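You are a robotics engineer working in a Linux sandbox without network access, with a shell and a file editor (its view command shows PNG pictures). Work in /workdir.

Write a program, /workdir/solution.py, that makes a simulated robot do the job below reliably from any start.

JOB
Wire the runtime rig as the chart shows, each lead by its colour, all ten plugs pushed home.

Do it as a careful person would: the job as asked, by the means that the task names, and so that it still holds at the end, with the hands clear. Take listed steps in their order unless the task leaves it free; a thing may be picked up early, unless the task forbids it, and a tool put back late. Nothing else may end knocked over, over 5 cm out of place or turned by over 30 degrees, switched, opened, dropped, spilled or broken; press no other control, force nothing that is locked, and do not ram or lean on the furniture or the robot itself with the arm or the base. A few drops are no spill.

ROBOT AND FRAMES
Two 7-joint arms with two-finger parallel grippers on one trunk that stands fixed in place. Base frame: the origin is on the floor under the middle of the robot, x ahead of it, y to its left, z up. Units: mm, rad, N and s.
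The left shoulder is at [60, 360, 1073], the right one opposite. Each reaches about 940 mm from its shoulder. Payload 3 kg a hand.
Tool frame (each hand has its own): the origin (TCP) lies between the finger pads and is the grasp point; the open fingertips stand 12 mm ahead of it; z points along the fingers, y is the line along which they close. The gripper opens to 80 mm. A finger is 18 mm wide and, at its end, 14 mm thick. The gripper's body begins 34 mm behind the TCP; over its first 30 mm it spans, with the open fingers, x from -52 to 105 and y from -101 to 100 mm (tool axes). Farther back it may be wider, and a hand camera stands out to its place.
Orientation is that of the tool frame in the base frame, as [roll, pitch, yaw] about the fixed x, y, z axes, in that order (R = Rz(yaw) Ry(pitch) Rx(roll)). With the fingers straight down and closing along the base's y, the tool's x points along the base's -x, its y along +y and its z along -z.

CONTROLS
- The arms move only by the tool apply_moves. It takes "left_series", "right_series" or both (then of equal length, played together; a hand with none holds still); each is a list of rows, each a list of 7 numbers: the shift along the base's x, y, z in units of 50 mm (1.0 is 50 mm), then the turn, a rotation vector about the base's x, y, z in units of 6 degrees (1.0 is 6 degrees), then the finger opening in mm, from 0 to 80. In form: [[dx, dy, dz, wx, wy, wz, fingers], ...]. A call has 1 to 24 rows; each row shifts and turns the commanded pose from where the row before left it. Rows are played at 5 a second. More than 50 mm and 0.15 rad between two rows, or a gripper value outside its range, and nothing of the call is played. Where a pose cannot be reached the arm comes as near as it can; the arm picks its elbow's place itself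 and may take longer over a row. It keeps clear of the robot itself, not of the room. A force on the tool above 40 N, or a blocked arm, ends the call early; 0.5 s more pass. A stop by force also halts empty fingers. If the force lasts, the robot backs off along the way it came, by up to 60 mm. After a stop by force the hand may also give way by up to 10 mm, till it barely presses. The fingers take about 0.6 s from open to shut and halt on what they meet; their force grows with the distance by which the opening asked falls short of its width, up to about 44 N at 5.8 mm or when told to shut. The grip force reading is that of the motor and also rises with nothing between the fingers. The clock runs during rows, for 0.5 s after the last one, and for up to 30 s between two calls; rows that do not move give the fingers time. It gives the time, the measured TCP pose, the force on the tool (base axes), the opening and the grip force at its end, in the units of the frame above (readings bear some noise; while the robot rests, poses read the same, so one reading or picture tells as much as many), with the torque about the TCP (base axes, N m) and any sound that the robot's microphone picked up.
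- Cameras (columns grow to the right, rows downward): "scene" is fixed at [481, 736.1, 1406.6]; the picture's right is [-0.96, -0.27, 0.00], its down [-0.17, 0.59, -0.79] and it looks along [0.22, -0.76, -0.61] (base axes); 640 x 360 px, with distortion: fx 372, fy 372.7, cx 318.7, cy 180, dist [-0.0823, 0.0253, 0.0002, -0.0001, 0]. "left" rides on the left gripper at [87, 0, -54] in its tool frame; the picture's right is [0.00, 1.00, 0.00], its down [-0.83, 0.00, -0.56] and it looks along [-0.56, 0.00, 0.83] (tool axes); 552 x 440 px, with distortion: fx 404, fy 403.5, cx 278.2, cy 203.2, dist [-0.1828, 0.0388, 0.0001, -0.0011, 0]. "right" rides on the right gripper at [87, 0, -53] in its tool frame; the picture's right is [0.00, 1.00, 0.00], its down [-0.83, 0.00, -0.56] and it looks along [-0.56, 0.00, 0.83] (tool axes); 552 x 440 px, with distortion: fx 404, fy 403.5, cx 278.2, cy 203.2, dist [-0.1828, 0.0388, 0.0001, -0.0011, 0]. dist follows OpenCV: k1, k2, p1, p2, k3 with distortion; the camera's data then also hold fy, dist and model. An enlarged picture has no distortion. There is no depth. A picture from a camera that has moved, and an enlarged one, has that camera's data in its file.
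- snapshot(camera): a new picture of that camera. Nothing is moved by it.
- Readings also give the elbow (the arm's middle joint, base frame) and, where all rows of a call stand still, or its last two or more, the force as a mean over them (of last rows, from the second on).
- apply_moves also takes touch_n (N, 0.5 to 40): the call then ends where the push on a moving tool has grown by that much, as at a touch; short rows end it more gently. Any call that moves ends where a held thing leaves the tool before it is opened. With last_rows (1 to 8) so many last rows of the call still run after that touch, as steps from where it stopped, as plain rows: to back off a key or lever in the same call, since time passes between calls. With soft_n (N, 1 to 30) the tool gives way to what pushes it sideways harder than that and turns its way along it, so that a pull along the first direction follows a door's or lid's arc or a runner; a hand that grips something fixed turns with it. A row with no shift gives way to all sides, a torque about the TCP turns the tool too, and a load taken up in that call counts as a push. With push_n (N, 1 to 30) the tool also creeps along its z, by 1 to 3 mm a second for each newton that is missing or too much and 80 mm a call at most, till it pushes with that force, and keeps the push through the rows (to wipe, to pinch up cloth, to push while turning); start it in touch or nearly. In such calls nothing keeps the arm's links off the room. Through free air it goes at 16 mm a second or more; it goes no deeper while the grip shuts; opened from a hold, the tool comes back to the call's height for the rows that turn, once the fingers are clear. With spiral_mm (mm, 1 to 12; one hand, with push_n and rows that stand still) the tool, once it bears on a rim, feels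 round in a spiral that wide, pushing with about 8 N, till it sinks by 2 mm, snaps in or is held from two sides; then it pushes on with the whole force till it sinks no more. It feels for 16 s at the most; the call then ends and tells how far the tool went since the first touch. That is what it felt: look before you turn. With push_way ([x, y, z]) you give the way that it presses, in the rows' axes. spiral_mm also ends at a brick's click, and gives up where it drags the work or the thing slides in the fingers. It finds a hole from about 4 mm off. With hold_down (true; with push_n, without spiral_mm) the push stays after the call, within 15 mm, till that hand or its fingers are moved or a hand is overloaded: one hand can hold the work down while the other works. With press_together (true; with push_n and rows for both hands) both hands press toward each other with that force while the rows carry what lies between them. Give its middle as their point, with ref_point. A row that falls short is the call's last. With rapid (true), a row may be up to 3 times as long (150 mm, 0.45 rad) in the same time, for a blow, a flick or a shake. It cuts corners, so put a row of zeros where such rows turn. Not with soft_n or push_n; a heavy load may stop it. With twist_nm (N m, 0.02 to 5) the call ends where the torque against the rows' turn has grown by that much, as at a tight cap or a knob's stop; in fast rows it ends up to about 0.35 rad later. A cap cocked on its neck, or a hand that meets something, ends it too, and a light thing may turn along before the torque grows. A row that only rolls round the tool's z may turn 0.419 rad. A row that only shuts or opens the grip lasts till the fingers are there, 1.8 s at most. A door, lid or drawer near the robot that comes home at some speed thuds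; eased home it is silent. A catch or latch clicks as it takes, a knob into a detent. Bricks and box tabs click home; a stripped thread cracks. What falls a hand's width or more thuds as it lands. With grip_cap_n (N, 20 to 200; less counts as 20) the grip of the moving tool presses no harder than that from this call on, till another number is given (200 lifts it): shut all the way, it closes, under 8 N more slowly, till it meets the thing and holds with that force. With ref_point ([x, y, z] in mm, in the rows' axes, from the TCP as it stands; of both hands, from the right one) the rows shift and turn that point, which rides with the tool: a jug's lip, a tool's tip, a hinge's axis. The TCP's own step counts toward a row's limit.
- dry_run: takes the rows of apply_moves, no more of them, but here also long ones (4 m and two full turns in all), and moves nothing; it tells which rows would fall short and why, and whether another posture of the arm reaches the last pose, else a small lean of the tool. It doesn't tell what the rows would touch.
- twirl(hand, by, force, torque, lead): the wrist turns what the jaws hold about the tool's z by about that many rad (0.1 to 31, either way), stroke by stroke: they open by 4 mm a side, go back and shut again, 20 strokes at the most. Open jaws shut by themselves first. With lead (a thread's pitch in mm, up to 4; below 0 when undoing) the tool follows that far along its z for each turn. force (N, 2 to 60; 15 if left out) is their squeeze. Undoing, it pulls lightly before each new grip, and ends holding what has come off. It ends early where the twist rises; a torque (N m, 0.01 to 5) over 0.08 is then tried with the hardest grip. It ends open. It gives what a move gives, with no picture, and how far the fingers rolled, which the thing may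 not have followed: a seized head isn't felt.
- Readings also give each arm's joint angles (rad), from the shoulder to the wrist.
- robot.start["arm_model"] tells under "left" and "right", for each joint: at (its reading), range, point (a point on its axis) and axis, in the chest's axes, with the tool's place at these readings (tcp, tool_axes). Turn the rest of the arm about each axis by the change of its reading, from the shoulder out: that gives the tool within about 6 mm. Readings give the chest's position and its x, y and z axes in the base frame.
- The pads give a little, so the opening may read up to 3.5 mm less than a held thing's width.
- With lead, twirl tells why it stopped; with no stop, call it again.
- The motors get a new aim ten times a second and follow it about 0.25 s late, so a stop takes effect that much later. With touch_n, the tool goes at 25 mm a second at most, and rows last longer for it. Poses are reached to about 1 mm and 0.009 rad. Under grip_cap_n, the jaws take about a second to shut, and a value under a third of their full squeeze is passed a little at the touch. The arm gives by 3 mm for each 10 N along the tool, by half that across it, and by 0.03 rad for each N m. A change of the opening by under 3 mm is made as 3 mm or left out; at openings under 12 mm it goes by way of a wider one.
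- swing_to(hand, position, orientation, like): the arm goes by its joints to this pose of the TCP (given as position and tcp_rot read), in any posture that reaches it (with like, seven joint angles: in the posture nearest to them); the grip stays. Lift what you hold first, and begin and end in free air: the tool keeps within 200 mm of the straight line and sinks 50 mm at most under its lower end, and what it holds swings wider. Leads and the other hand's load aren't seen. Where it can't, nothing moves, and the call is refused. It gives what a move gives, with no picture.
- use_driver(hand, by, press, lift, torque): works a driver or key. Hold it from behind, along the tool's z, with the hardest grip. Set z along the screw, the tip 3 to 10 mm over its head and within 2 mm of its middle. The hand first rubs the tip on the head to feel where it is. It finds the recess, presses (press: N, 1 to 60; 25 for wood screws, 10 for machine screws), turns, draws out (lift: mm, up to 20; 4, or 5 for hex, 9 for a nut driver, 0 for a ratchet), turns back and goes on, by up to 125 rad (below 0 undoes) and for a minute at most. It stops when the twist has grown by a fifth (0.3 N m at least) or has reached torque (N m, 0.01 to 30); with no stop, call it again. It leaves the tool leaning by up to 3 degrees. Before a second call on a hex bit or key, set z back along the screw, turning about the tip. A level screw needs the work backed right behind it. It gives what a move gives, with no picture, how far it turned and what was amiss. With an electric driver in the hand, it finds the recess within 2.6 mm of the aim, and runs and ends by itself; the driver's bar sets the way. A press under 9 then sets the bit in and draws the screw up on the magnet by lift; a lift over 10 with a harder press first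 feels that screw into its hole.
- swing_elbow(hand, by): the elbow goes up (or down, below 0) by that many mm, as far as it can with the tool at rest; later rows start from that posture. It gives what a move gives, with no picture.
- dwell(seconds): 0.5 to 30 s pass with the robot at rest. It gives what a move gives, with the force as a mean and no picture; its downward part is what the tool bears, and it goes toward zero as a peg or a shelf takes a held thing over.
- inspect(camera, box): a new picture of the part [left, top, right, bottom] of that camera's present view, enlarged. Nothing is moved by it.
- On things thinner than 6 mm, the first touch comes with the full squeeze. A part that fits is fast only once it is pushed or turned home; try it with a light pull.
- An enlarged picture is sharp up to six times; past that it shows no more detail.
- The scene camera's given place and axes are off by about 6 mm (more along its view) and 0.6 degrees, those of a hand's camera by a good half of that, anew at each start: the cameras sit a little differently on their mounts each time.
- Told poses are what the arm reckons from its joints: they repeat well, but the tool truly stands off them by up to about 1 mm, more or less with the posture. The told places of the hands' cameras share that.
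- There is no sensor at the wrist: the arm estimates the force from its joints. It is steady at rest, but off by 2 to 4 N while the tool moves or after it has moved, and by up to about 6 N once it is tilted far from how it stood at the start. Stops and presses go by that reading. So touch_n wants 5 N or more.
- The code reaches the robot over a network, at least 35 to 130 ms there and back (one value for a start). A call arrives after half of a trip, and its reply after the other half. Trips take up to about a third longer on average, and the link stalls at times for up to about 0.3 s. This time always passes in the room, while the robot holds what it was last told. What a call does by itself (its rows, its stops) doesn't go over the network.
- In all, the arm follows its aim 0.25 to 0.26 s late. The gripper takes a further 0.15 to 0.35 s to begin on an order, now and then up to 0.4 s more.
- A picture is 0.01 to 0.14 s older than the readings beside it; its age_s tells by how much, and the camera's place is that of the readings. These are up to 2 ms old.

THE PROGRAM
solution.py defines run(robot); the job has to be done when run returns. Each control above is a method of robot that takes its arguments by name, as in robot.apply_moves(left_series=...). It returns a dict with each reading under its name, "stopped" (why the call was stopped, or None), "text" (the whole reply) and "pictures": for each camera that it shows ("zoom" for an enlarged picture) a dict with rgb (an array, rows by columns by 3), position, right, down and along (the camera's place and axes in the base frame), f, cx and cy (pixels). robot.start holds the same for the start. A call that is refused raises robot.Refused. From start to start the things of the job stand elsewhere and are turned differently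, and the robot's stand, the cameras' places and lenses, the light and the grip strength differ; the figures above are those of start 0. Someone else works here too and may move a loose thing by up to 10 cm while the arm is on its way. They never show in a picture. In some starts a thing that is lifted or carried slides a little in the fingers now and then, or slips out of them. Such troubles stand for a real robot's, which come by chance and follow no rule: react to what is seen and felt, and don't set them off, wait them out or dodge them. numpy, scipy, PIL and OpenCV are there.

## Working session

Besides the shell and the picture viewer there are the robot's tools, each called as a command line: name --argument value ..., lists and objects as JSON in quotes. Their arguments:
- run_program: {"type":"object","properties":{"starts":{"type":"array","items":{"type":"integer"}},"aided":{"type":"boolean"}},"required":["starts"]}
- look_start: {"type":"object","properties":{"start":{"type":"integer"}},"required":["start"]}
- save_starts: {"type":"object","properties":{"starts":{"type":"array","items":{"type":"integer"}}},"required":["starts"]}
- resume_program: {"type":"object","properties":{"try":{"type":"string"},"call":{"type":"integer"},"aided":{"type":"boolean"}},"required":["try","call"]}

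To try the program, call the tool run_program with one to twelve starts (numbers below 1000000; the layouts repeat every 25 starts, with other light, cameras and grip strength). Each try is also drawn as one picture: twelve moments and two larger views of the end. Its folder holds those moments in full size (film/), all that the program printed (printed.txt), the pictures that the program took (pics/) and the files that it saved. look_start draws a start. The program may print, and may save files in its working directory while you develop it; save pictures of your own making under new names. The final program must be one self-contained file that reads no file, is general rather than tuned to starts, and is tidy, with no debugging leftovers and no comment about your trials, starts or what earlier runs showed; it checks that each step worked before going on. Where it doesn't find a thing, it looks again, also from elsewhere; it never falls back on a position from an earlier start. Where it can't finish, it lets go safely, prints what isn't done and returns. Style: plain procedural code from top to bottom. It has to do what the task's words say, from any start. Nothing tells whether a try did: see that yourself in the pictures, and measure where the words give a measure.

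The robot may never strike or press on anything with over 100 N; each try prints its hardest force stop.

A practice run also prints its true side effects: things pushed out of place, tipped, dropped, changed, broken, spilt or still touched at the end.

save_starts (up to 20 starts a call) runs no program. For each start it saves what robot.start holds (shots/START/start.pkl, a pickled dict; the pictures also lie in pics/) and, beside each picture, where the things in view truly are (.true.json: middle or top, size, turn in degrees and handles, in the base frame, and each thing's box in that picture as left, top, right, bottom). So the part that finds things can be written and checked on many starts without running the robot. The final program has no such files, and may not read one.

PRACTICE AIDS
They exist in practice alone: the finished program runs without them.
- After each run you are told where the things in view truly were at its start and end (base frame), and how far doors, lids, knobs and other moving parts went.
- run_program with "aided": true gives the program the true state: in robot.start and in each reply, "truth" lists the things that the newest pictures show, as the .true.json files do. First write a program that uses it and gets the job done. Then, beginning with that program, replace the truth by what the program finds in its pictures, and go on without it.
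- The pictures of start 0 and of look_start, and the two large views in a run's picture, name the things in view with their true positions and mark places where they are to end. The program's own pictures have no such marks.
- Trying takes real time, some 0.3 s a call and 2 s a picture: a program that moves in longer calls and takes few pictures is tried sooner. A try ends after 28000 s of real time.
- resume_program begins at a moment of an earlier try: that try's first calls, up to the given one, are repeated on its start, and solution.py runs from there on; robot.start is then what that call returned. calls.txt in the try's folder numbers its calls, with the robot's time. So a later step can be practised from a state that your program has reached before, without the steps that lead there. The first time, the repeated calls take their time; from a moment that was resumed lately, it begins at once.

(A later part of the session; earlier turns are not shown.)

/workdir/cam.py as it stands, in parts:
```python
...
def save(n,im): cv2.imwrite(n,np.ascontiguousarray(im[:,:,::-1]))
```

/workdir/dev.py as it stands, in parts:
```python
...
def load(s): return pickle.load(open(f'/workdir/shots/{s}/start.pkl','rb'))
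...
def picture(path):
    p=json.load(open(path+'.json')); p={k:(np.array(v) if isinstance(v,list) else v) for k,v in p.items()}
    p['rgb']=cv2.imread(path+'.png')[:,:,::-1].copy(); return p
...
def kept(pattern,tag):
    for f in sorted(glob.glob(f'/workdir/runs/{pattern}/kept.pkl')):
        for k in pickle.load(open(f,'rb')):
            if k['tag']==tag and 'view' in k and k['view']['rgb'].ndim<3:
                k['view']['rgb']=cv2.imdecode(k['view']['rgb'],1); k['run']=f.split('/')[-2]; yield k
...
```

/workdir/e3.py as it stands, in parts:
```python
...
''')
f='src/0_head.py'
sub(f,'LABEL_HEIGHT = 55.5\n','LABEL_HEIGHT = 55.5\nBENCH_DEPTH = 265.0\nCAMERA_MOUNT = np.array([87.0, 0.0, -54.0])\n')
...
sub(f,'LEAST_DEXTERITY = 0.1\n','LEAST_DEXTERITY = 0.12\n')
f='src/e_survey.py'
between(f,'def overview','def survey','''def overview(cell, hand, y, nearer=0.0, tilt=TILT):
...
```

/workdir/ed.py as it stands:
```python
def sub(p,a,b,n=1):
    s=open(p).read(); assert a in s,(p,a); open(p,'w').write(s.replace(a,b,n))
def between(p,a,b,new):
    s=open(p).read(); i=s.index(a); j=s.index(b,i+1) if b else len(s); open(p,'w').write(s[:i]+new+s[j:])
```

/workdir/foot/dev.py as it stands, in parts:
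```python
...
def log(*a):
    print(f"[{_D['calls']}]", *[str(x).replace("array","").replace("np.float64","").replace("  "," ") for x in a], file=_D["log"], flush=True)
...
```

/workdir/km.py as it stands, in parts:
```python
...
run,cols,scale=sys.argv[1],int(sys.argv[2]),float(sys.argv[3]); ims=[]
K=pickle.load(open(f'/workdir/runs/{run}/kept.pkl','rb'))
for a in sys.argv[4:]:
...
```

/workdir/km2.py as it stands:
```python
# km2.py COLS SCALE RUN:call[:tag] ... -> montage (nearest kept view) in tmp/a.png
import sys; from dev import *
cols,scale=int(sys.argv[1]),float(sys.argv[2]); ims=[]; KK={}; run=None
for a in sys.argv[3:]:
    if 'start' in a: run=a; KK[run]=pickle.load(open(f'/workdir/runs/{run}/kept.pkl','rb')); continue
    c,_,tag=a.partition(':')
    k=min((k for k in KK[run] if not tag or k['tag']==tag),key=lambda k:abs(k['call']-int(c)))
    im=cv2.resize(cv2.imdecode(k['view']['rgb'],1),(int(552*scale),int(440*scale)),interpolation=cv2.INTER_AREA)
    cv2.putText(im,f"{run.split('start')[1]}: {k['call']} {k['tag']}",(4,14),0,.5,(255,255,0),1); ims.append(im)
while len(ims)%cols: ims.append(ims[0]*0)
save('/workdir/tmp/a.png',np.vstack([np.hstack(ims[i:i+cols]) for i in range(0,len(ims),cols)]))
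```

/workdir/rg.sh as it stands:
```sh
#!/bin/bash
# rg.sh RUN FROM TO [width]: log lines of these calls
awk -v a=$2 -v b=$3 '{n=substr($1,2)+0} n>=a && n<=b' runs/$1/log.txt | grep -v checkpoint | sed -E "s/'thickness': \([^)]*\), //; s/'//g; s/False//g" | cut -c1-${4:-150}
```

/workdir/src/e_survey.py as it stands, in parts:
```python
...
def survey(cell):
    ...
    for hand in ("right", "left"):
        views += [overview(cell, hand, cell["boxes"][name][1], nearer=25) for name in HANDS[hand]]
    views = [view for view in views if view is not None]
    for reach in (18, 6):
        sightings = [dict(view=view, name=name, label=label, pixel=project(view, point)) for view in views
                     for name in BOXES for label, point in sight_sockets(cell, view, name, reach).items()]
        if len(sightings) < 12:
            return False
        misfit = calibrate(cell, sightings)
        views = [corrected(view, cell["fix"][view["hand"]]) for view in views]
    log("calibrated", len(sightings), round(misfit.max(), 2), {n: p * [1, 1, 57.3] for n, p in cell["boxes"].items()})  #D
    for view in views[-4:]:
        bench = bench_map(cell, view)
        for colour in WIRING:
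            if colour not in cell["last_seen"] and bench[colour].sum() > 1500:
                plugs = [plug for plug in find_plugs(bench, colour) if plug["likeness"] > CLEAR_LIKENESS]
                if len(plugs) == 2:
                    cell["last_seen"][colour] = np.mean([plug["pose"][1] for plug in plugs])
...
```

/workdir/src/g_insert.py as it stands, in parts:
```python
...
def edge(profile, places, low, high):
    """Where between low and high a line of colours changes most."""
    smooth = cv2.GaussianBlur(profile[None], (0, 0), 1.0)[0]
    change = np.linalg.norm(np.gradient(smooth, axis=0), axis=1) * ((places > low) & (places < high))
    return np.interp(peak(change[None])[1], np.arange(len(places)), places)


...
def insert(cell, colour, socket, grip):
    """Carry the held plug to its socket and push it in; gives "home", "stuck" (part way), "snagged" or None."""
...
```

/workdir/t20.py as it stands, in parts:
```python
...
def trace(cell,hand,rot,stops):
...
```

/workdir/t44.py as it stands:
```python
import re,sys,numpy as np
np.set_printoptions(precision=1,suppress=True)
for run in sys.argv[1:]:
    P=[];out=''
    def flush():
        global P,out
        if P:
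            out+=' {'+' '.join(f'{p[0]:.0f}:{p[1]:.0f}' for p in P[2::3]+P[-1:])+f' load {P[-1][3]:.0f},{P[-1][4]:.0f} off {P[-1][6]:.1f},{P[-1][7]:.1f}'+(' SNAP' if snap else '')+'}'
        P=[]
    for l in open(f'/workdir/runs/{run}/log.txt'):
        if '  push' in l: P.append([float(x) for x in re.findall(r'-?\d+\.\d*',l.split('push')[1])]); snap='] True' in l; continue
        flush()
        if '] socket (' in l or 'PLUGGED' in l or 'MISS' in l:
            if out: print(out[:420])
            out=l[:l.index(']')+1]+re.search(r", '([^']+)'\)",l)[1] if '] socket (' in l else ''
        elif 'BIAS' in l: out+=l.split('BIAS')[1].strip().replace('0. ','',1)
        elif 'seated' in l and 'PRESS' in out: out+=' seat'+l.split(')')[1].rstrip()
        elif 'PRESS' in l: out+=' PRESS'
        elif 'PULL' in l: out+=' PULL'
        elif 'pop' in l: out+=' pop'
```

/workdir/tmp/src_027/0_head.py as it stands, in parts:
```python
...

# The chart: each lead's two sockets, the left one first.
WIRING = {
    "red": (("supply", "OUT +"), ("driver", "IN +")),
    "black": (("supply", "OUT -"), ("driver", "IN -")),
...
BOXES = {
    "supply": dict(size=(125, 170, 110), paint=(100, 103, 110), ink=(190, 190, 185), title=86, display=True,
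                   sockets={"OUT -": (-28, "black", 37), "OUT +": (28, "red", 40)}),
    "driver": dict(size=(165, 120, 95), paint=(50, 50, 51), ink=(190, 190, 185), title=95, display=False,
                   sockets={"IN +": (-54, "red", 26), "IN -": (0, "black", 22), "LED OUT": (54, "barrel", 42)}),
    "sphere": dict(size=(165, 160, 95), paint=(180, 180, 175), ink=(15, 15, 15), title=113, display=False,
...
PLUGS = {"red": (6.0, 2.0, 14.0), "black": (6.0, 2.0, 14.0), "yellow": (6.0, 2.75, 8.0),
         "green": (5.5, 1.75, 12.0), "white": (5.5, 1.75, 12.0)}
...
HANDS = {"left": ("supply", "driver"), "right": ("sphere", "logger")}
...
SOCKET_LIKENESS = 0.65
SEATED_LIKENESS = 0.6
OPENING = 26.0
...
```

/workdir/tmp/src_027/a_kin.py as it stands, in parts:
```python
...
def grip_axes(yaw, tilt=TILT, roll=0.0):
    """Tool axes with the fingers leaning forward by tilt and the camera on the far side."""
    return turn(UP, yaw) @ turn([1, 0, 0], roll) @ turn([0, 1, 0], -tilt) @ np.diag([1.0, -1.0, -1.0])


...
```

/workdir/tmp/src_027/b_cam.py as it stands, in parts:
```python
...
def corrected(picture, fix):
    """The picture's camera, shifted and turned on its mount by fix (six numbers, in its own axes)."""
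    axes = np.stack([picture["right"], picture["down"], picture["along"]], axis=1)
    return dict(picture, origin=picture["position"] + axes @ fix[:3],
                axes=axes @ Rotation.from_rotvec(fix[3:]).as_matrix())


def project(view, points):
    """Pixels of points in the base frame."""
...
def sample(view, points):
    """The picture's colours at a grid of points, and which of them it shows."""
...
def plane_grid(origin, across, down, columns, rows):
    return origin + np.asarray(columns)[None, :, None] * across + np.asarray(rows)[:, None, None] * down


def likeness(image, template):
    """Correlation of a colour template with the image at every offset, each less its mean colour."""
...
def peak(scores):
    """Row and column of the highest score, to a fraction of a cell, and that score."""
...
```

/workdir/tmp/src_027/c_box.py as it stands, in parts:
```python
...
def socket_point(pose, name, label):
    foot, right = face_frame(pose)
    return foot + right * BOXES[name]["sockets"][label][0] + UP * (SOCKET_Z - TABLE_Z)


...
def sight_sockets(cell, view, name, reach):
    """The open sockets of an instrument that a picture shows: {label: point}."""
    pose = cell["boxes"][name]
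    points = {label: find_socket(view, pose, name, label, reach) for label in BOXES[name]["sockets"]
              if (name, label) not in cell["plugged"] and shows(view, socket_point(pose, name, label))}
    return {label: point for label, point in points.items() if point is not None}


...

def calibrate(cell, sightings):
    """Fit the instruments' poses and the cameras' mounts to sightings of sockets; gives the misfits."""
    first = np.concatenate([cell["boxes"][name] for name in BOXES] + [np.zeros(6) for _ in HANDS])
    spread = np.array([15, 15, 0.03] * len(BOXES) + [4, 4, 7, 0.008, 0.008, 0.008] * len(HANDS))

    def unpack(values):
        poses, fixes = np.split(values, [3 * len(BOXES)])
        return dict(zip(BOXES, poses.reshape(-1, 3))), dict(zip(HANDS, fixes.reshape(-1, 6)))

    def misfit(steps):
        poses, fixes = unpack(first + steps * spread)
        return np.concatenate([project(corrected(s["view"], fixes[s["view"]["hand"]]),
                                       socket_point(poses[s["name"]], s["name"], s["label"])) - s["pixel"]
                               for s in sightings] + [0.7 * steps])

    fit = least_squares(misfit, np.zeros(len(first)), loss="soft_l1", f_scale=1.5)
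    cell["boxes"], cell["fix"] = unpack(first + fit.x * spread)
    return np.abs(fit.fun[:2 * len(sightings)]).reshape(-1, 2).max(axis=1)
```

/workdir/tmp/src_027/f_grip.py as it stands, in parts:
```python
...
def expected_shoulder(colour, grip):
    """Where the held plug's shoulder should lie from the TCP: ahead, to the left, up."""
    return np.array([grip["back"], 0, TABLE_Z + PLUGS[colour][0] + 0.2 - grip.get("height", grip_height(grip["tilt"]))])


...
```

View /workdir/tmp/a.png

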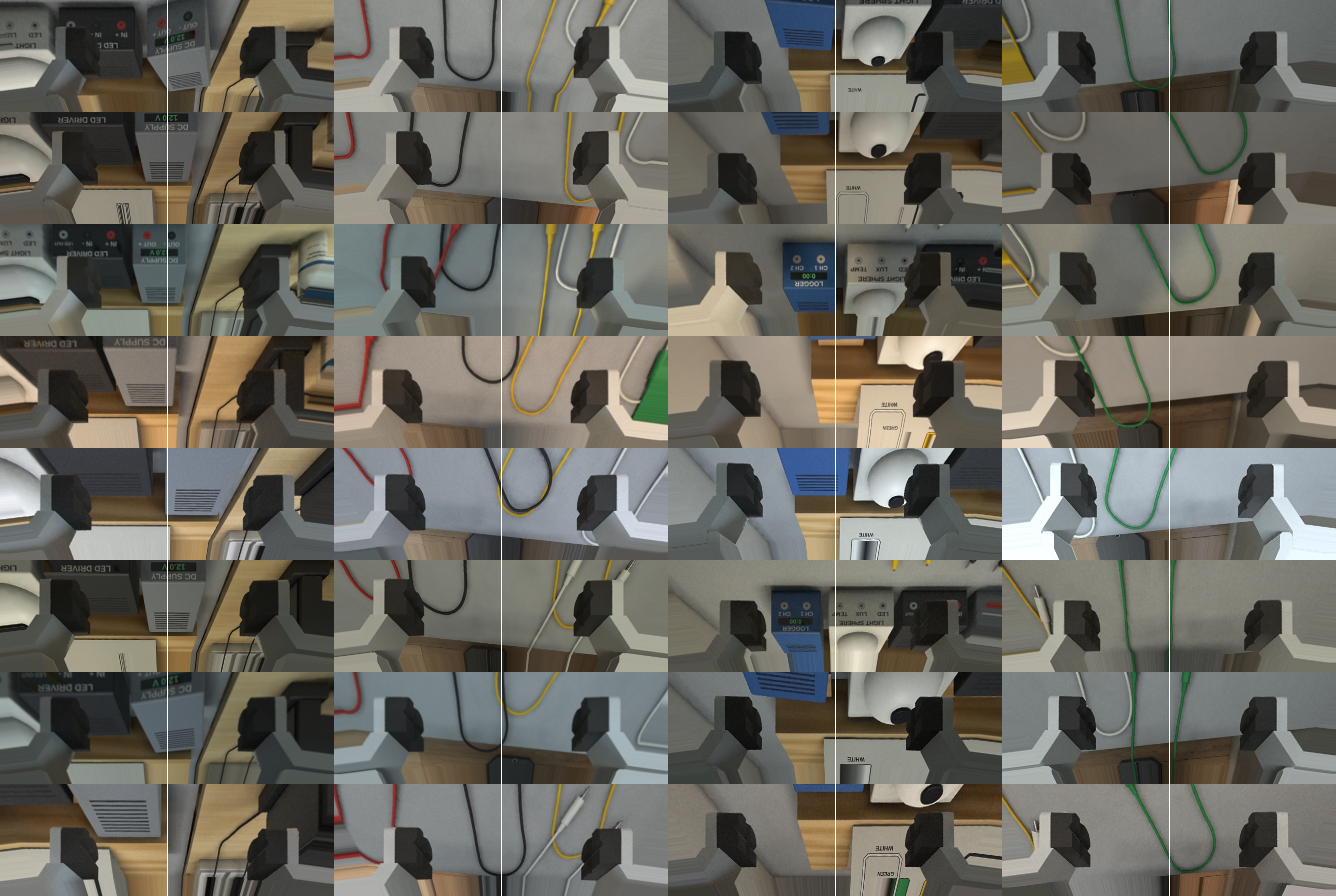

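```bash
cd /workdir && cat > tmp/e1.py <<'EOF'
import sys; sys.path.insert(0,'/workdir')
from ed import sub, between
between('src/c_box.py','def calibrate',None,'''def sight_pads(view):
    """Sightings of the corners at which the fingers' dark pads end, against the lighter fingers and bench."""
    pos, rot = view["tool"]
    step, reach, sightings = 0.25, 10, []
    outward, ahead = np.arange(-8 - reach, 3 + reach, step), np.arange(-10 - reach, 4 + reach, step)
    margin = slice(int(reach / step), -int(reach / step))
    outside = np.maximum(*np.meshgrid(outward[margin], ahead[margin]))
    template = np.dstack([np.clip(outside + 0.5, 0, 1)] * 3).astype(np.float32)
    for side in (-1, 1):
        corner = pos + rot @ ((PAD_CORNER + (0, view["opening"] / 2, 0)) * (1, side, 1))
        patch = sample(view, plane_grid(corner, side * rot[:, 1], rot[:, 2], outward, ahead))[0]
        row, column, score = peak(likeness(np.log(patch + 10), template))
        seen = corner + rot @ (0, side * (column * step - reach), row * step - reach)
        log("pad", view["hand"], side, round(score, 2), (seen - corner) @ rot)  #D
        if score > PAD_LIKENESS:
            sightings.append(dict(view=view, point=corner, pixel=project(view, seen)))
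    return sightings


def calibrate(cell, sightings):
    """Fit the instruments' poses and the cameras' mounts to sightings of sockets and pads; gives the misfits."""
    first = np.concatenate([cell["boxes"][name] for name in BOXES] + [np.zeros(6) for _ in HANDS])
    spread = np.array([15, 15, 0.03] * len(BOXES) + [4, 4, 7, 0.008, 0.008, 0.008] * len(HANDS))

    def unpack(values):
        poses, fixes = np.split(values, [3 * len(BOXES)])
        return dict(zip(BOXES, poses.reshape(-1, 3))), dict(zip(HANDS, fixes.reshape(-1, 6)))

    def misfit(steps):
        poses, fixes = unpack(first + steps * spread)
        points = [s["point"] if "point" in s else socket_point(poses[s["name"]], s["name"], s["label"]) for s in sightings]
        return np.concatenate([project(corrected(s["view"], fixes[s["view"]["hand"]]), point) - s["pixel"]
                               for s, point in zip(sightings, points)] + [0.7 * steps])

    fit = least_squares(misfit, np.zeros(len(first)), loss="soft_l1", f_scale=1.5)
    cell["boxes"], cell["fix"] = unpack(first + fit.x * spread)
    return np.abs(fit.fun[:2 * len(sightings)]).reshape(-1, 2).max(axis=1)


''')
sub('src/0_head.py','\n\n# The chart','\nPAD_CORNER = np.array([9.0, 10.0, 12.0])\n\n# The chart')
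sub('src/0_head.py','SEATED_LIKENESS','PAD_LIKENESS = 0.85\nSEATED_LIKENESS')
EOF
python3 tmp/e1.py; cat > sv.py <<'EOF'
from dev import *
def survey_views(run):
    T=pickle.load(open(f'/workdir/runs/{run}/trace.pkl','rb')); C=pickle.load(open(f'/workdir/runs/{run}/cells.pkl','rb')); cell=C[min(C)]
    ncal=int([l for l in open(f'/workdir/runs/{run}/log.txt') if 'calibrated' in l][0][1:].split(']')[0])
    snaps=[i for i,t in enumerate(T[:ncal]) if t['name']=='snapshot']
    fs=[f for f in sorted(glob.glob(f'/workdir/runs/{run}/pics/*.json')) if '/000_' not in f][:len(snaps)]
    views=[]
    for i,f in zip(snaps,fs):
        hand=f.split('_')[-1][:-5]; t=[t for t in T[:i] if t.get(hand+'_position') is not None][-1]
        views.append(dict(corrected(picture(f[:-5]),np.zeros(6)),hand=hand,opening=t[hand+'_gripper_width'],tool=(np.array(t[hand+'_position']),Rotation.from_euler('xyz',t[hand+'_tcp_rot']).as_matrix())))
    return cell,views
RUNS=[f.split('/')[-2] for p in ('020','021','024','027') for f in sorted(glob.glob(f'/workdir/runs/{p}_*/trace.pkl'))]
EOF
cat > t48.py <<'EOF'
from sv import *
import dev
R=[]
def lg(*a):
    if a[0]=='pad': R.append((run,a[1],a[2],a[3],*a[4][1:]))
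dev.log=lg
for run in RUNS:
    cell,views=survey_views(run)
    for v in views[-4:]: sight_pads(corrected(v,cell['fix'][v['hand']]))
A=np.array([r[2:] for r in R],float)
print(len(RUNS),'score pct',np.percentile(A[:,1],[0,2,5,10,50,90]))
for h in ('left','right'):
    m=np.array([r[1]==h for r in R])
    for s in (-1,1):
        B=A[m&(A[:,0]==s)&(A[:,1]>.8)]; print(h,s,len(B),B[:,2:].mean(0),B[:,2:].std(0))
P=A.reshape(-1,2,2,4); d=P[:,0]-P[:,1]; print('repeat',np.percentile(abs(d[...,2:]).reshape(-1,2),[50,90,98,100],axis=0).T)
for r in R:
    if r[3]<.85: print(r[:4],np.array(r[4:]))
EOF
python3 t48.py
```

```text
48 score pct [0.69 0.71 0.73 0.76 0.97 0.98]
left -1 28 [ 1.23 -2.96] [0.97 0.87]
left 1 47 [-1.04 -2.97] [1.17 0.95]
right -1 47 [ 0.94 -2.49] [0.94 1.09]
right 1 48 [-0.59 -2.63] [1.16 1.  ]
repeat [[0.16 0.6  0.99 1.35]
 [0.31 0.72 1.21 3.77]]
('024_start201', 'left', -1, 0.7) [ 1.33 -4.06]
('024_start202', 'left', -1, 0.75) [ 1.59 -3.35]
('024_start203', 'left', -1, 0.72) [ 1.94 -4.75]
('024_start204', 'left', -1, 0.75) [ 1.49 -4.57]
('024_start205', 'left', -1, 0.73) [ 1.9 -3.9]
('024_start206', 'left', -1, 0.81) [ 3.18 -3.53]
('024_start207', 'left', -1, 0.73) [-0.27 -2.44]
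('024_start208', 'right', -1, 0.84) [ 0.04 -1.72]
('024_start208', 'left', -1, 0.74) [ 1.43 -3.97]
('024_start209', 'right', -1, 0.83) [ 1.96 -4.62]
('024_start209', 'left', -1, 0.76) [ 2.05 -4.48]
('024_start210', 'left', -1, 0.69) [ 1.91 -7.03]
('024_start210', 'left', 1, 0.84) [-1.5  -3.84]
('024_start211', 'right', -1, 0.81) [ 1.03 -1.84]
('024_start211', 'left', -1, 0.76) [-1.08 -3.96]
('027_start212', 'right', -1, 0.76) [ 1.09 -3.  ]
('027_start212', 'left', -1, 0.72) [ 0.4  -1.31]
('027_start213', 'left', -1, 0.72) [ 1.51 -2.95]
('027_start215', 'left', -1, 0.72) [ 0.78 -2.72]
('027_start216', 'left', -1, 0.71) [-0.51 -4.32]
('027_start217', 'left', -1, 0.76) [ 0.7  -1.95]
('027_start218', 'left', -1, 0.7) [ 1.7  -3.81]
('027_start219', 'left', -1, 0.76) [ 0.28 -3.31]
('027_start219', 'left', 1, 0.76) [-1.36 -2.97]
('027_start220', 'left', -1, 0.83) [ 0.9  -2.58]
('027_start220', 'left', -1, 0.81) [ 0.43 -2.83]
('027_start221', 'left', -1, 0.7) [ 2.29 -2.36]
('027_start222', 'left', -1, 0.74) [ 2.31 -3.9 ]
('027_start223', 'right', -1, 0.83) [ 2.37 -4.29]
('027_start223', 'left', -1, 0.77) [ 3.  -4.2]
```

```bash
cd /workdir && ls runs/021_start26/pics | head -5; du -sh runs; df -h . | tail -1; sed -i 's/PAD_CORNER = np.array(\[9.0, 10.0, 12.0\])/PAD_CORNER = np.array([9.0, 9.0, 9.2])/' src/0_head.py; cat > t47.py <<'EOF'
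from sv import *
ims=[]
for run in ['024_start201','024_start210','027_start212','027_start216','027_start219','027_start223']:
    cell,views=survey_views(run); row=[]
    for v in views[-4:]:
        v=corrected(v,cell['fix'][v['hand']]); pos,rot=v['tool']
        g=plane_grid(pos+rot[:,0]*9,rot[:,1],-rot[:,2],np.arange(-75,75,.45),np.arange(-27,18,.45))
        im=sample(v,g)[0]; im[:,im.shape[1]//2]=255; row.append(im)
    ims.append(np.hstack(row))
save('tmp/a.png',np.vstack(ims))
EOF
python3 t47.py
```

```text
2.6G	runs
/dev/vda        252G  4.2G   77G   6% /ls: cannot access 'runs/021_start26/pics': No such file or directory
```

View /workdir/tmp/a.png

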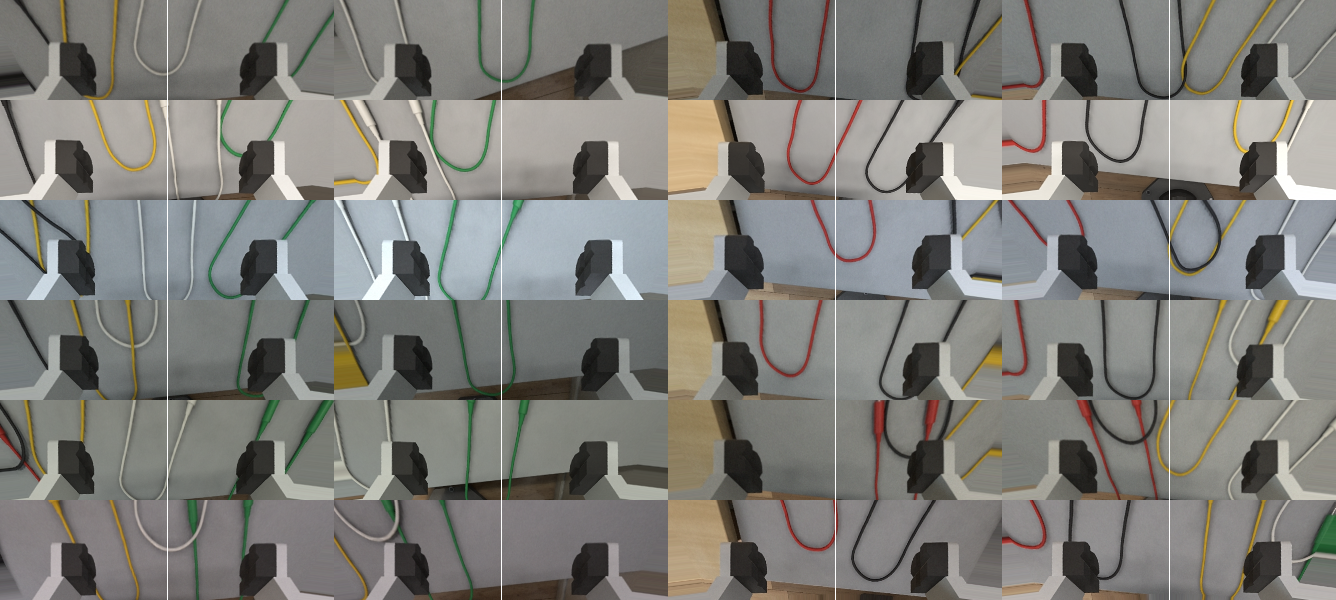

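```bash
cd /workdir && cat > tmp/e1.py <<'EOF'
import sys; sys.path.insert(0,'/workdir')
from ed import sub, between
sub('src/e_survey.py','''        misfit = calibrate(cell, sightings)
''','''        misfit = calibrate(cell, sightings + [pad for view in views[-4:] for pad in sight_pads(view)])
''')
EOF
python3 tmp/e1.py; cat > t49.py <<'EOF'
from sv import *
import re
def held(view,colour,grip):
    radius,pin_radius,_=PLUGS[colour]; pos,rot=view['tool']; frame=rot@grip_axes(0,grip['tilt']).T
    base=pos+frame[:,2]*expected_shoulder(colour,grip)[2]
    along,across=np.arange(10,38,.05),np.arange(-12,12,.05)
    patch=sample(view,plane_grid(base,frame[:,1],frame[:,0],across,along))[0]
    pr=cv2.GaussianBlur(patch[(along>17)&(along<19)].mean(0)[None],(0,0),5)[0]; ch=np.linalg.norm(np.gradient(pr,axis=0),axis=1)
    s=np.arange(-4.5,4.5,.05); a=s[np.argmax(np.sqrt(np.interp(s-radius,across,ch))+np.sqrt(np.interp(s+radius,across,ch)))]
    st=(abs(across-a)>pin_radius+.9)&(abs(across-a)<radius-.9)
    return edge(patch[:,st].mean(1),along,12,36),a
out=[]
for run in RUNS:
    if not os.path.exists(f'runs/{run}/pics'): continue
    cell,views=survey_views(run); old=cell['fix']
    cell['boxes']={}; cell['fix']={h:np.zeros(6) for h in HANDS}
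    L=[l for l in open(f'runs/{run}/log.txt') if 'calibrated' in l][0]
    for n,p in eval(L[L.index('{'):].replace('np.','')).items(): cell['boxes'][n]=np.array(p)/[1,1,57.3]
    b0=dict(cell['boxes'])
    for reach in (18,6):
        S=[dict(view=v,name=n,label=l,pixel=project(v,p)) for v in views for n in BOXES for l,p in sight_sockets(cell,v,n,reach).items()]
        P=[p for v in views[-4:] for p in sight_pads(v)]
        m=calibrate(cell,S+P); views=[corrected(v,cell['fix'][v['hand']]) for v in views]
    K=[k for k in pickle.load(open(f'runs/{run}/kept.pkl','rb')) if k['tag']=='hand']
    r={h:[] for h in HANDS}
    for k in K:
        v=dict(k['view'],rgb=cv2.imdecode(k['view']['rgb'],1)); h=v['hand']
        r[h].append([*held(v,k['colour'],k['grip']),*held(corrected(v,cell['fix'][h]),k['colour'],k['grip'])]-np.array([1,0,1,0])*k['grip']['back'])
    print(run[-3:],len(S),len(P),m[:len(S)].max().round(1),m[len(S):].max().round(1),*[np.median(r[h],0).round(1) for h in HANDS],max(abs(cell['boxes'][n]-b0[n])[:2].max() for n in BOXES).round(1))
    out+=[np.median(r[h],0) for h in HANDS]
print(np.mean(out,0),np.std(out,0))
EOF
python3 t49.py
```

```text
200 36 8 0.6 1.0 [ 0.5 -0.6  0.4 -0. ] [ 0.4 -0.2  0.2 -0.6] 0.4
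201 33 7 0.7 1.5 [ 0.2 -0.2  1.2 -0.2] [ 0.  -0.7  1.1  0. ] 0.3
202 35 6 0.8 1.7 [ 0.5 -0.3  0.9  0.5] [ 0.6 -0.7 -0.6 -1.1] 0.6
203 33 7 0.5 0.7 [-0.3 -0.1  0.5 -0.3] [-0.2 -0.2  0.2 -0.2] 0.3
204 34 7 0.8 1.2 [-0.3  0.5  0.9 -0.2] [-0.1  0.1  0.5 -0.1] 0.7
205 35 7 0.4 1.2 [ 0.4 -0.4  0.6 -0.4] [ 0.1 -0.6  0.1 -0.2] 0.2
206 37 7 1.7 1.9 [ 0.  -0.8  0.9 -0.4] [ 0.1 -1.4  0.1  0.1] 0.9
207 36 7 0.5 0.9 [ 0.6  0.4 -0.7 -0.1] [ 0.4 -0.9  0.2 -0.4] 0.7
208 33 6 0.8 0.9 [ 0.2  0.1  0.7 -0. ] [ 0.7  0.3 -0.  -0.4] 0.3
209 37 6 0.5 1.6 [ 0.3 -0.3  1.1  0.1] [-0.2 -0.1  0.9  0. ] 0.6
210 33 6 0.6 0.6 [-0.1 -0.7  0.5 -0.6] [-0.7  0.6 -0.5 -0.4] 0.2
211 35 6 1.6 2.9 [0.4 1.8 0.2 0.7] [ 1.1 -1.2  0.3 -0.2] 0.3
212 35 6 1.0 1.1 [ 1.  -0.9 -0.9  0.2] [ 0.1 -0.3  0.   0.2] 0.8
213 36 7 0.5 0.9 [ 0.6 -0.3  0.2 -0.2] [ 0.6 -0.4 -0.8 -0.3] 0.4
214 35 8 0.7 1.1 [0.  0.6 0.2 0.2] [ 0.2 -0.2 -1.  -0.3] 0.7
215 37 7 0.9 1.1 [ 0.   0.6 -0.4  0.4] [ 0.2 -1.3 -0.5 -0.3] 0.3
216 36 7 1.8 3.2 [-0.1  1.7  1.  -0.1] [ 0.1 -3.  -1.1 -0.5] 0.8
217 34 7 0.9 0.9 [ 0.6 -1.1 -0.3 -0.5] [ 0.7 -0.7  0.1 -0.2] 0.5
218 36 7 1.2 0.9 [ 0.1 -0.5  0.2  0.3] [ 0.6 -0.6 -0.7 -0. ] 0.9
219 34 6 0.4 1.0 [0.3 0.3 0.4 0.1] [-0.2  0.4  0.2 -0.1] 0.2
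220 35 6 0.8 1.0 [ 0.7  0.5  0.3 -0.5] [ 0.5  0.4 -0.5 -0.3] 0.4
221 36 7 1.1 2.0 [-0.3 -1.8 -0.9 -0.8] [-0.6  0.9 -0.2 -0.2] 0.3
222 36 7 0.5 1.1 [-0.2 -0.7  0.6  0.2] [-0.2 -0.2  0.2 -0. ] 0.4
223 36 6 0.6 1.9 [ 0.1 -1.5  0.7 -0.2] [-0.1 -0.7  1.  -0. ] 0.8
[ 0.2  -0.28  0.16 -0.14] [0.38 0.83 0.62 0.31]
```

```bash
cd /workdir && ./rg.sh 027_start214 380 530 190 | grep -v "  push\|checkpoint\|plan green\|seek"; ./rg.sh 027_start220 195 262 150 | grep -E "shoulder|RIM|PRESS|seated|down|shut|lettering|socket"; python3 t44.py 027_start220 | grep PRESS | cut -c1-500; python3 km2.py 4 0.6 027_start214 385:seek 388:close 402:swept 424:swept 444:swept 469:dragged 490:swept 512:swept
```

```text
[393] close [[675.2, -302.2, -37.9, 89.3], [682.1, -282.0, -62.1, 76.3]] true []
[393] replan {tilt: 0.77, back: 26.0, skew: 0.0, opening: 17.5, cost: 45.0, roll: 0.0, hand: right}
[395] SWEEP [((23.274044172125816), -40), ((23.90890551337823), -36), ((24.296374342407567), -44)]
[401] not near [-0. -0.1 12.8] [-0.1, 1.1, 1.8] None
[403] MISS
[415] close [[674.6, -302.2, -38.0, 91.1], [681.7, -282.0, -62.2, 76.8]] true []
[415] replan {tilt: 0.66, back: 26.0, skew: 0.0, opening: 17.5, cost: 49.71, roll: 0.0, hand: right}
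[417] SWEEP [((21.381856520735134), -40), ((21.80891900692157), -36), ((22.430976117679045), -44)]
[423] not near [-0.6 -0.1 12.9] [0.0, 0.5, 0.2] None
[425] MISS
[437] close [[674.6, -301.9, -38.0, 90.2], [681.8, -281.9, -62.4, 75.8]] true []
[437] replan {tilt: 0.56, back: 26.0, skew: 0.0, opening: 17.5, cost: 55.04, roll: 0.0, hand: right}
[437] SWEEP [((20.460027198757654), -40), ((20.948242259476885), -36), ((21.584495720084988), -44)]
[443] not near [-0.7 0.4 13.1] [0.2, 1.3, 0.5] None
[445] MISS
[454] DRAG green [[682.9, -282.2, -62.7, 71.7]] {tilt: 0.77, back: 15.0, skew: 0.0, rise: 0.0, opening: 0.0, pull: [-65.0, -0.0], cost: 7.34, hand: right}
[464] down [0.5 0.1 0.5] [0.5, -0.1, 2.5] 
[466] shut 0.0 [0.7, -0.3, 2.3] 0.4
[467] dragged [-64.4 -0.5  0.4] 
[470] MISS
[482] close [[612.8, -306.2, -77.7, 87.6], [627.6, -286.3, -101.6, 77.9]] true []
[482] replan {tilt: 0.77, back: 26.0, skew: 0.35, opening: 24.76, cost: 52.03, roll: 0.0, hand: right}
[484] SWEEP [((15.880051591239006), -44), ((29.981274383682386), 0), ((32.07630944191569), -40)]
[490] not near [-0.4 -0.3 13.1] [0.7, 1.1, 1.3] None
[492] MISS
[504] close [[612.6, -305.8, -77.9, 83.3], [627.5, -286.2, -101.4, 72.1]] true []
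[504] replan {tilt: 0.66, back: 23.0, skew: 0.17, opening: 20.84, cost: 54.56, roll: 0.0, hand: right}
[506] SWEEP [((18.324651626920485), -44), ((21.54181420560213), -40), ((31.324502770948335), -36)]
[513] down [0.4 0.2 3.3] [-1.4, 0.5, 9.6] 
[515] shut 9.5 [-1.1, 3.2, 8.8] 3.0
[515] DRAW 4.0
[519] foreign 0.0 [np.int32(4)]
[524] foreign 0.0 []
[525] shoulder [ 26.8  0.4 -13.5] true []
[525] socket (sphere, LUX) [791.4 -66.1 782. ] [791.4 -66.1  0.1] [] force [0.9, 0.8, 0.8]
[247] lettering supply [743. 188.8  0. ] 0.86 []
[247] seated (supply, OUT +) 0.78 1.5 -0.1
[247] seated (supply, OUT -) 0.94 8.8 0.1
[247] PRESS (supply, OUT -)
[250] seated (supply, OUT -) 0.93 8.5 0.1
[179]OUT - {-1:6 -1:9 load 4,2 off 0.4,-0.2} {-1:3 -1:9 load 2,1 off -0.1,-3.0} {1:0 3:10 4:20 8:21 8:26 17:13 24:12 29:13 35:15 36:23 37:30 37:30 37:32 37:32 37:32 38:34 38:34 load -2,-13 off 0.9,-1.2} PRESS seat 0.93 8.5 0.1 {2:11 6:14 6:14 load 0,-0 off -1.4,-0.4 SNAP}
```

View /workdir/tmp/a.png

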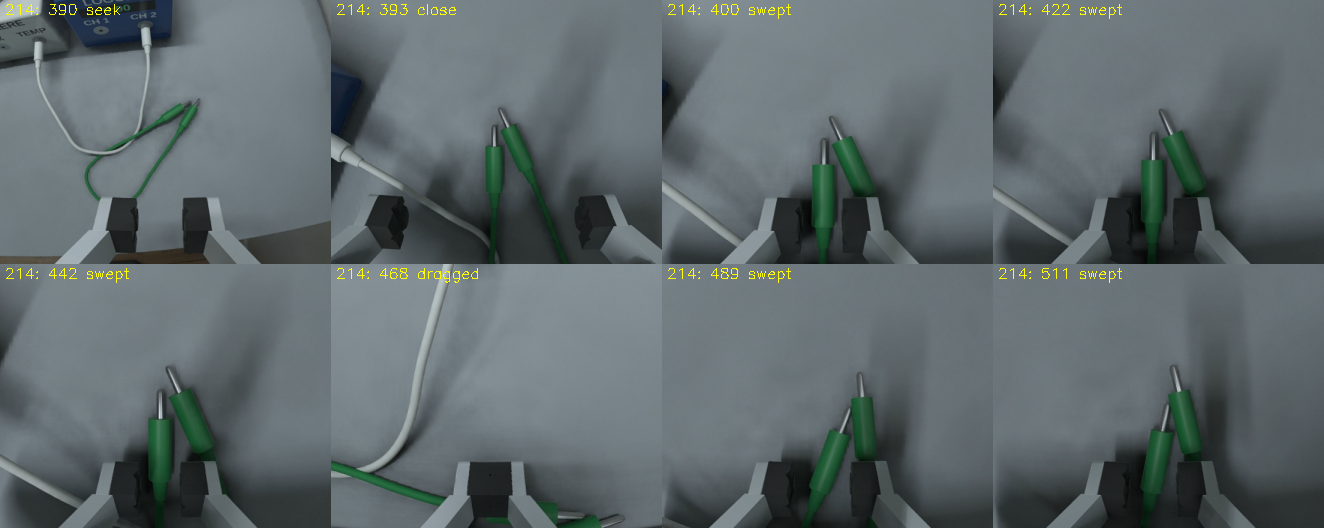

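```bash
cd /workdir; ls; wc -l src/*; cat build.sh; cat foot/dev.py
```

```text
__pycache__
build.sh
cam.py
dev.py
e1.py
e2.py
e3.py
ed.py
ev.py
foot
kin.py
km.py
km2.py
lg.sh
lib0.py
mm.py
mont.py
pics
ps.py
rg.sh
runs
shots
solution.py
src
st.py
start0
sv.py
t1.py
t10.py
t11.py
t12.py
t13.py
t14.py
t15.py
t16.py
t17.py
t18.py
t19.py
t2.py
t20.py
t21.py
t22.py
t23.py
t24.py
t25.py
t26.py
t27.py
t28.py
t28b.py
t29.py
t3.py
t30.py
t31.py
t32.py
t33.py
t34.py
t35.py
t36.py
t37.py
t38.py
t39.py
t4.py
t40.py
t41.py
t42.py
t43.py
t44.py
t45.py
t46.py
t47.py
t48.py
t49.py
t5.py
t6.py
t7.py
t8.py
t9.py
t_cal.py
t_cal2.py
t_col.py
t_face.py
t_face2.py
t_kin.py
t_kin2.py
t_kin3.py
t_map.py
t_plug.py
tmp
   85 src/0_head.py
  105 src/a_kin.py
  179 src/b_arm.py
   63 src/b_cam.py
  191 src/c_box.py
  164 src/d_plug.py
  155 src/e_survey.py
  452 src/f_grip.py
  161 src/g_insert.py
  165 src/h_main.py
 1720 total
#!/bin/bash
# build.sh [footer]: concatenate src/*.py (+ a development footer) into solution.py; without a footer, the final build
cd /workdir
if [ -n "$1" ]; then cat src/*.py "$@" > solution.py
else cat src/*.py | grep -v '#D$' | sed 's/if not cell\["boxes"\] and not survey/if not survey/; s/ as refusal:/:/' | sed -e :a -e '/^\n*$/{$d;N;ba' -e '}' > solution.py; fi
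python3 -m py_compile solution.py; wc -l solution.py


# ---- development aids
import pickle as _pk, copy as _cp, os as _os
np.set_printoptions(precision=1, suppress=True, linewidth=250)
_D = dict(truth=[], kept=[], log=open("log.txt", "w"), calls=0, cells={}, trace=[])
def log(*a):
    print(f"[{_D['calls']}]", *[str(x).replace("array","").replace("np.float64","").replace("  "," ") for x in a], file=_D["log"], flush=True)
def show(x):
    if isinstance(x, list): return [np.r_[p["pose"] * [1, 1, 57.3], 100 * p["likeness"]].round(1).tolist() for p in x]
    return x and {k: v if isinstance(v, (str, tuple)) and k != "aim" else v[0].round().tolist() if k == "aim" else v[:2].round().tolist() if k == "pull" else round(float(v), 2) for k, v in x.items() if k not in ("pose", "thickness", "spots")}
def _slim(cell): return _cp.deepcopy({k: [{a: b for a, b in m.items() if a != "spots"} for m in v] if k == "misses" else v for k, v in cell.items() if k not in ("robot", "now")})
def keep(tag, **k):
    if k.get("view") is None: return
    if "cell" in k: k["cell"] = _slim(k["cell"])
    if "grip" in k: k["grip"] = {a: b for a, b in k["grip"].items() if a != "spots"}
    enc = lambda v: dict(v, rgb=cv2.imencode(".jpg", v["rgb"], [cv2.IMWRITE_JPEG_QUALITY, 97, cv2.IMWRITE_JPEG_SAMPLING_FACTOR, cv2.IMWRITE_JPEG_SAMPLING_FACTOR_444])[1])
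    k["more"], k["view"] = [enc(v) for v in k.get("more", [])], enc(k["view"])
    _D["kept"].append(dict(k, tag=tag, truth=_D["truth"], call=_D["calls"]))
def checkpoint(cell): _D["cells"][_D["calls"]] = _slim(cell); log("-- checkpoint")
def restore(cell):
    if RESUME is None: return cell
    cells = _pk.load(open(f"/workdir/runs/{RESUME[0]}/cells.pkl", "rb")); _D["calls"] = RESUME[1]
    old = cells[RESUME[1]]
    return dict(cell, **dict(old, misses=[m for m in old["misses"] if isinstance(m, dict)]))
def true_plugs(colour, raw=False):
    T = [t for t in _D["truth"] if t["name"] == colour + " plug"]
    if raw:
        return [np.r_[t["centre"], (t["yaw"] + 270) % 360 - 180, t["tilt"]] for t in T]
    return [np.r_[np.array(t["centre"]) + heading(np.radians(t["yaw"] + 90)) * (6 - PLUGS[colour][2] / 2), (t["yaw"] + 270) % 360 - 180, t["tilt"] - 90].round().astype(int).tolist() for t in T]
def true_box(name):
    return [np.r_[(np.array(t["centre"]) - heading(np.radians(t["yaw"] + 90)) * t["size"][1] / 2)[:2], t["yaw"] + 90] for t in _D["truth"]
            if t["name"] == dict(supply="bench supply", driver="driver box", sphere="light sphere", logger="runtime logger")[name]]
class _Spy:
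    def __init__(s, r): s._r = r; s.start = r.start; s.Refused = r.Refused
    def __getattr__(s, n):
        def f(**k):
            r = getattr(s._r, n)(**k)
            _D["calls"] += 1
            _D["trace"].append(dict(call=_D["calls"], name=n, stopped=r.get("stopped"), **{k: r.get(k) for k in r if k.startswith(("left_", "right_")) or k == "time"}))
            if r.get("pictures"): _D["truth"] = r.get("truth") or []
            if r.get("stopped") and "touch_n" not in k and "spiral_mm" not in k: log("!! STOP", n, r["stopped"][:120])
            for l in r["text"].split("\n"):
                if l.startswith("heard") and l != "heard: snap": log("!!", l)
            return r
        return f
_run = run
def run(robot):
    try:
        _run(_Spy(robot))
    finally:
        _pk.dump(_D["kept"], open("kept.pkl", "wb")); _pk.dump(_D["cells"], open("cells.pkl", "wb")); _pk.dump(_D["trace"], open("trace.pkl", "wb"))
RESUME = None
```

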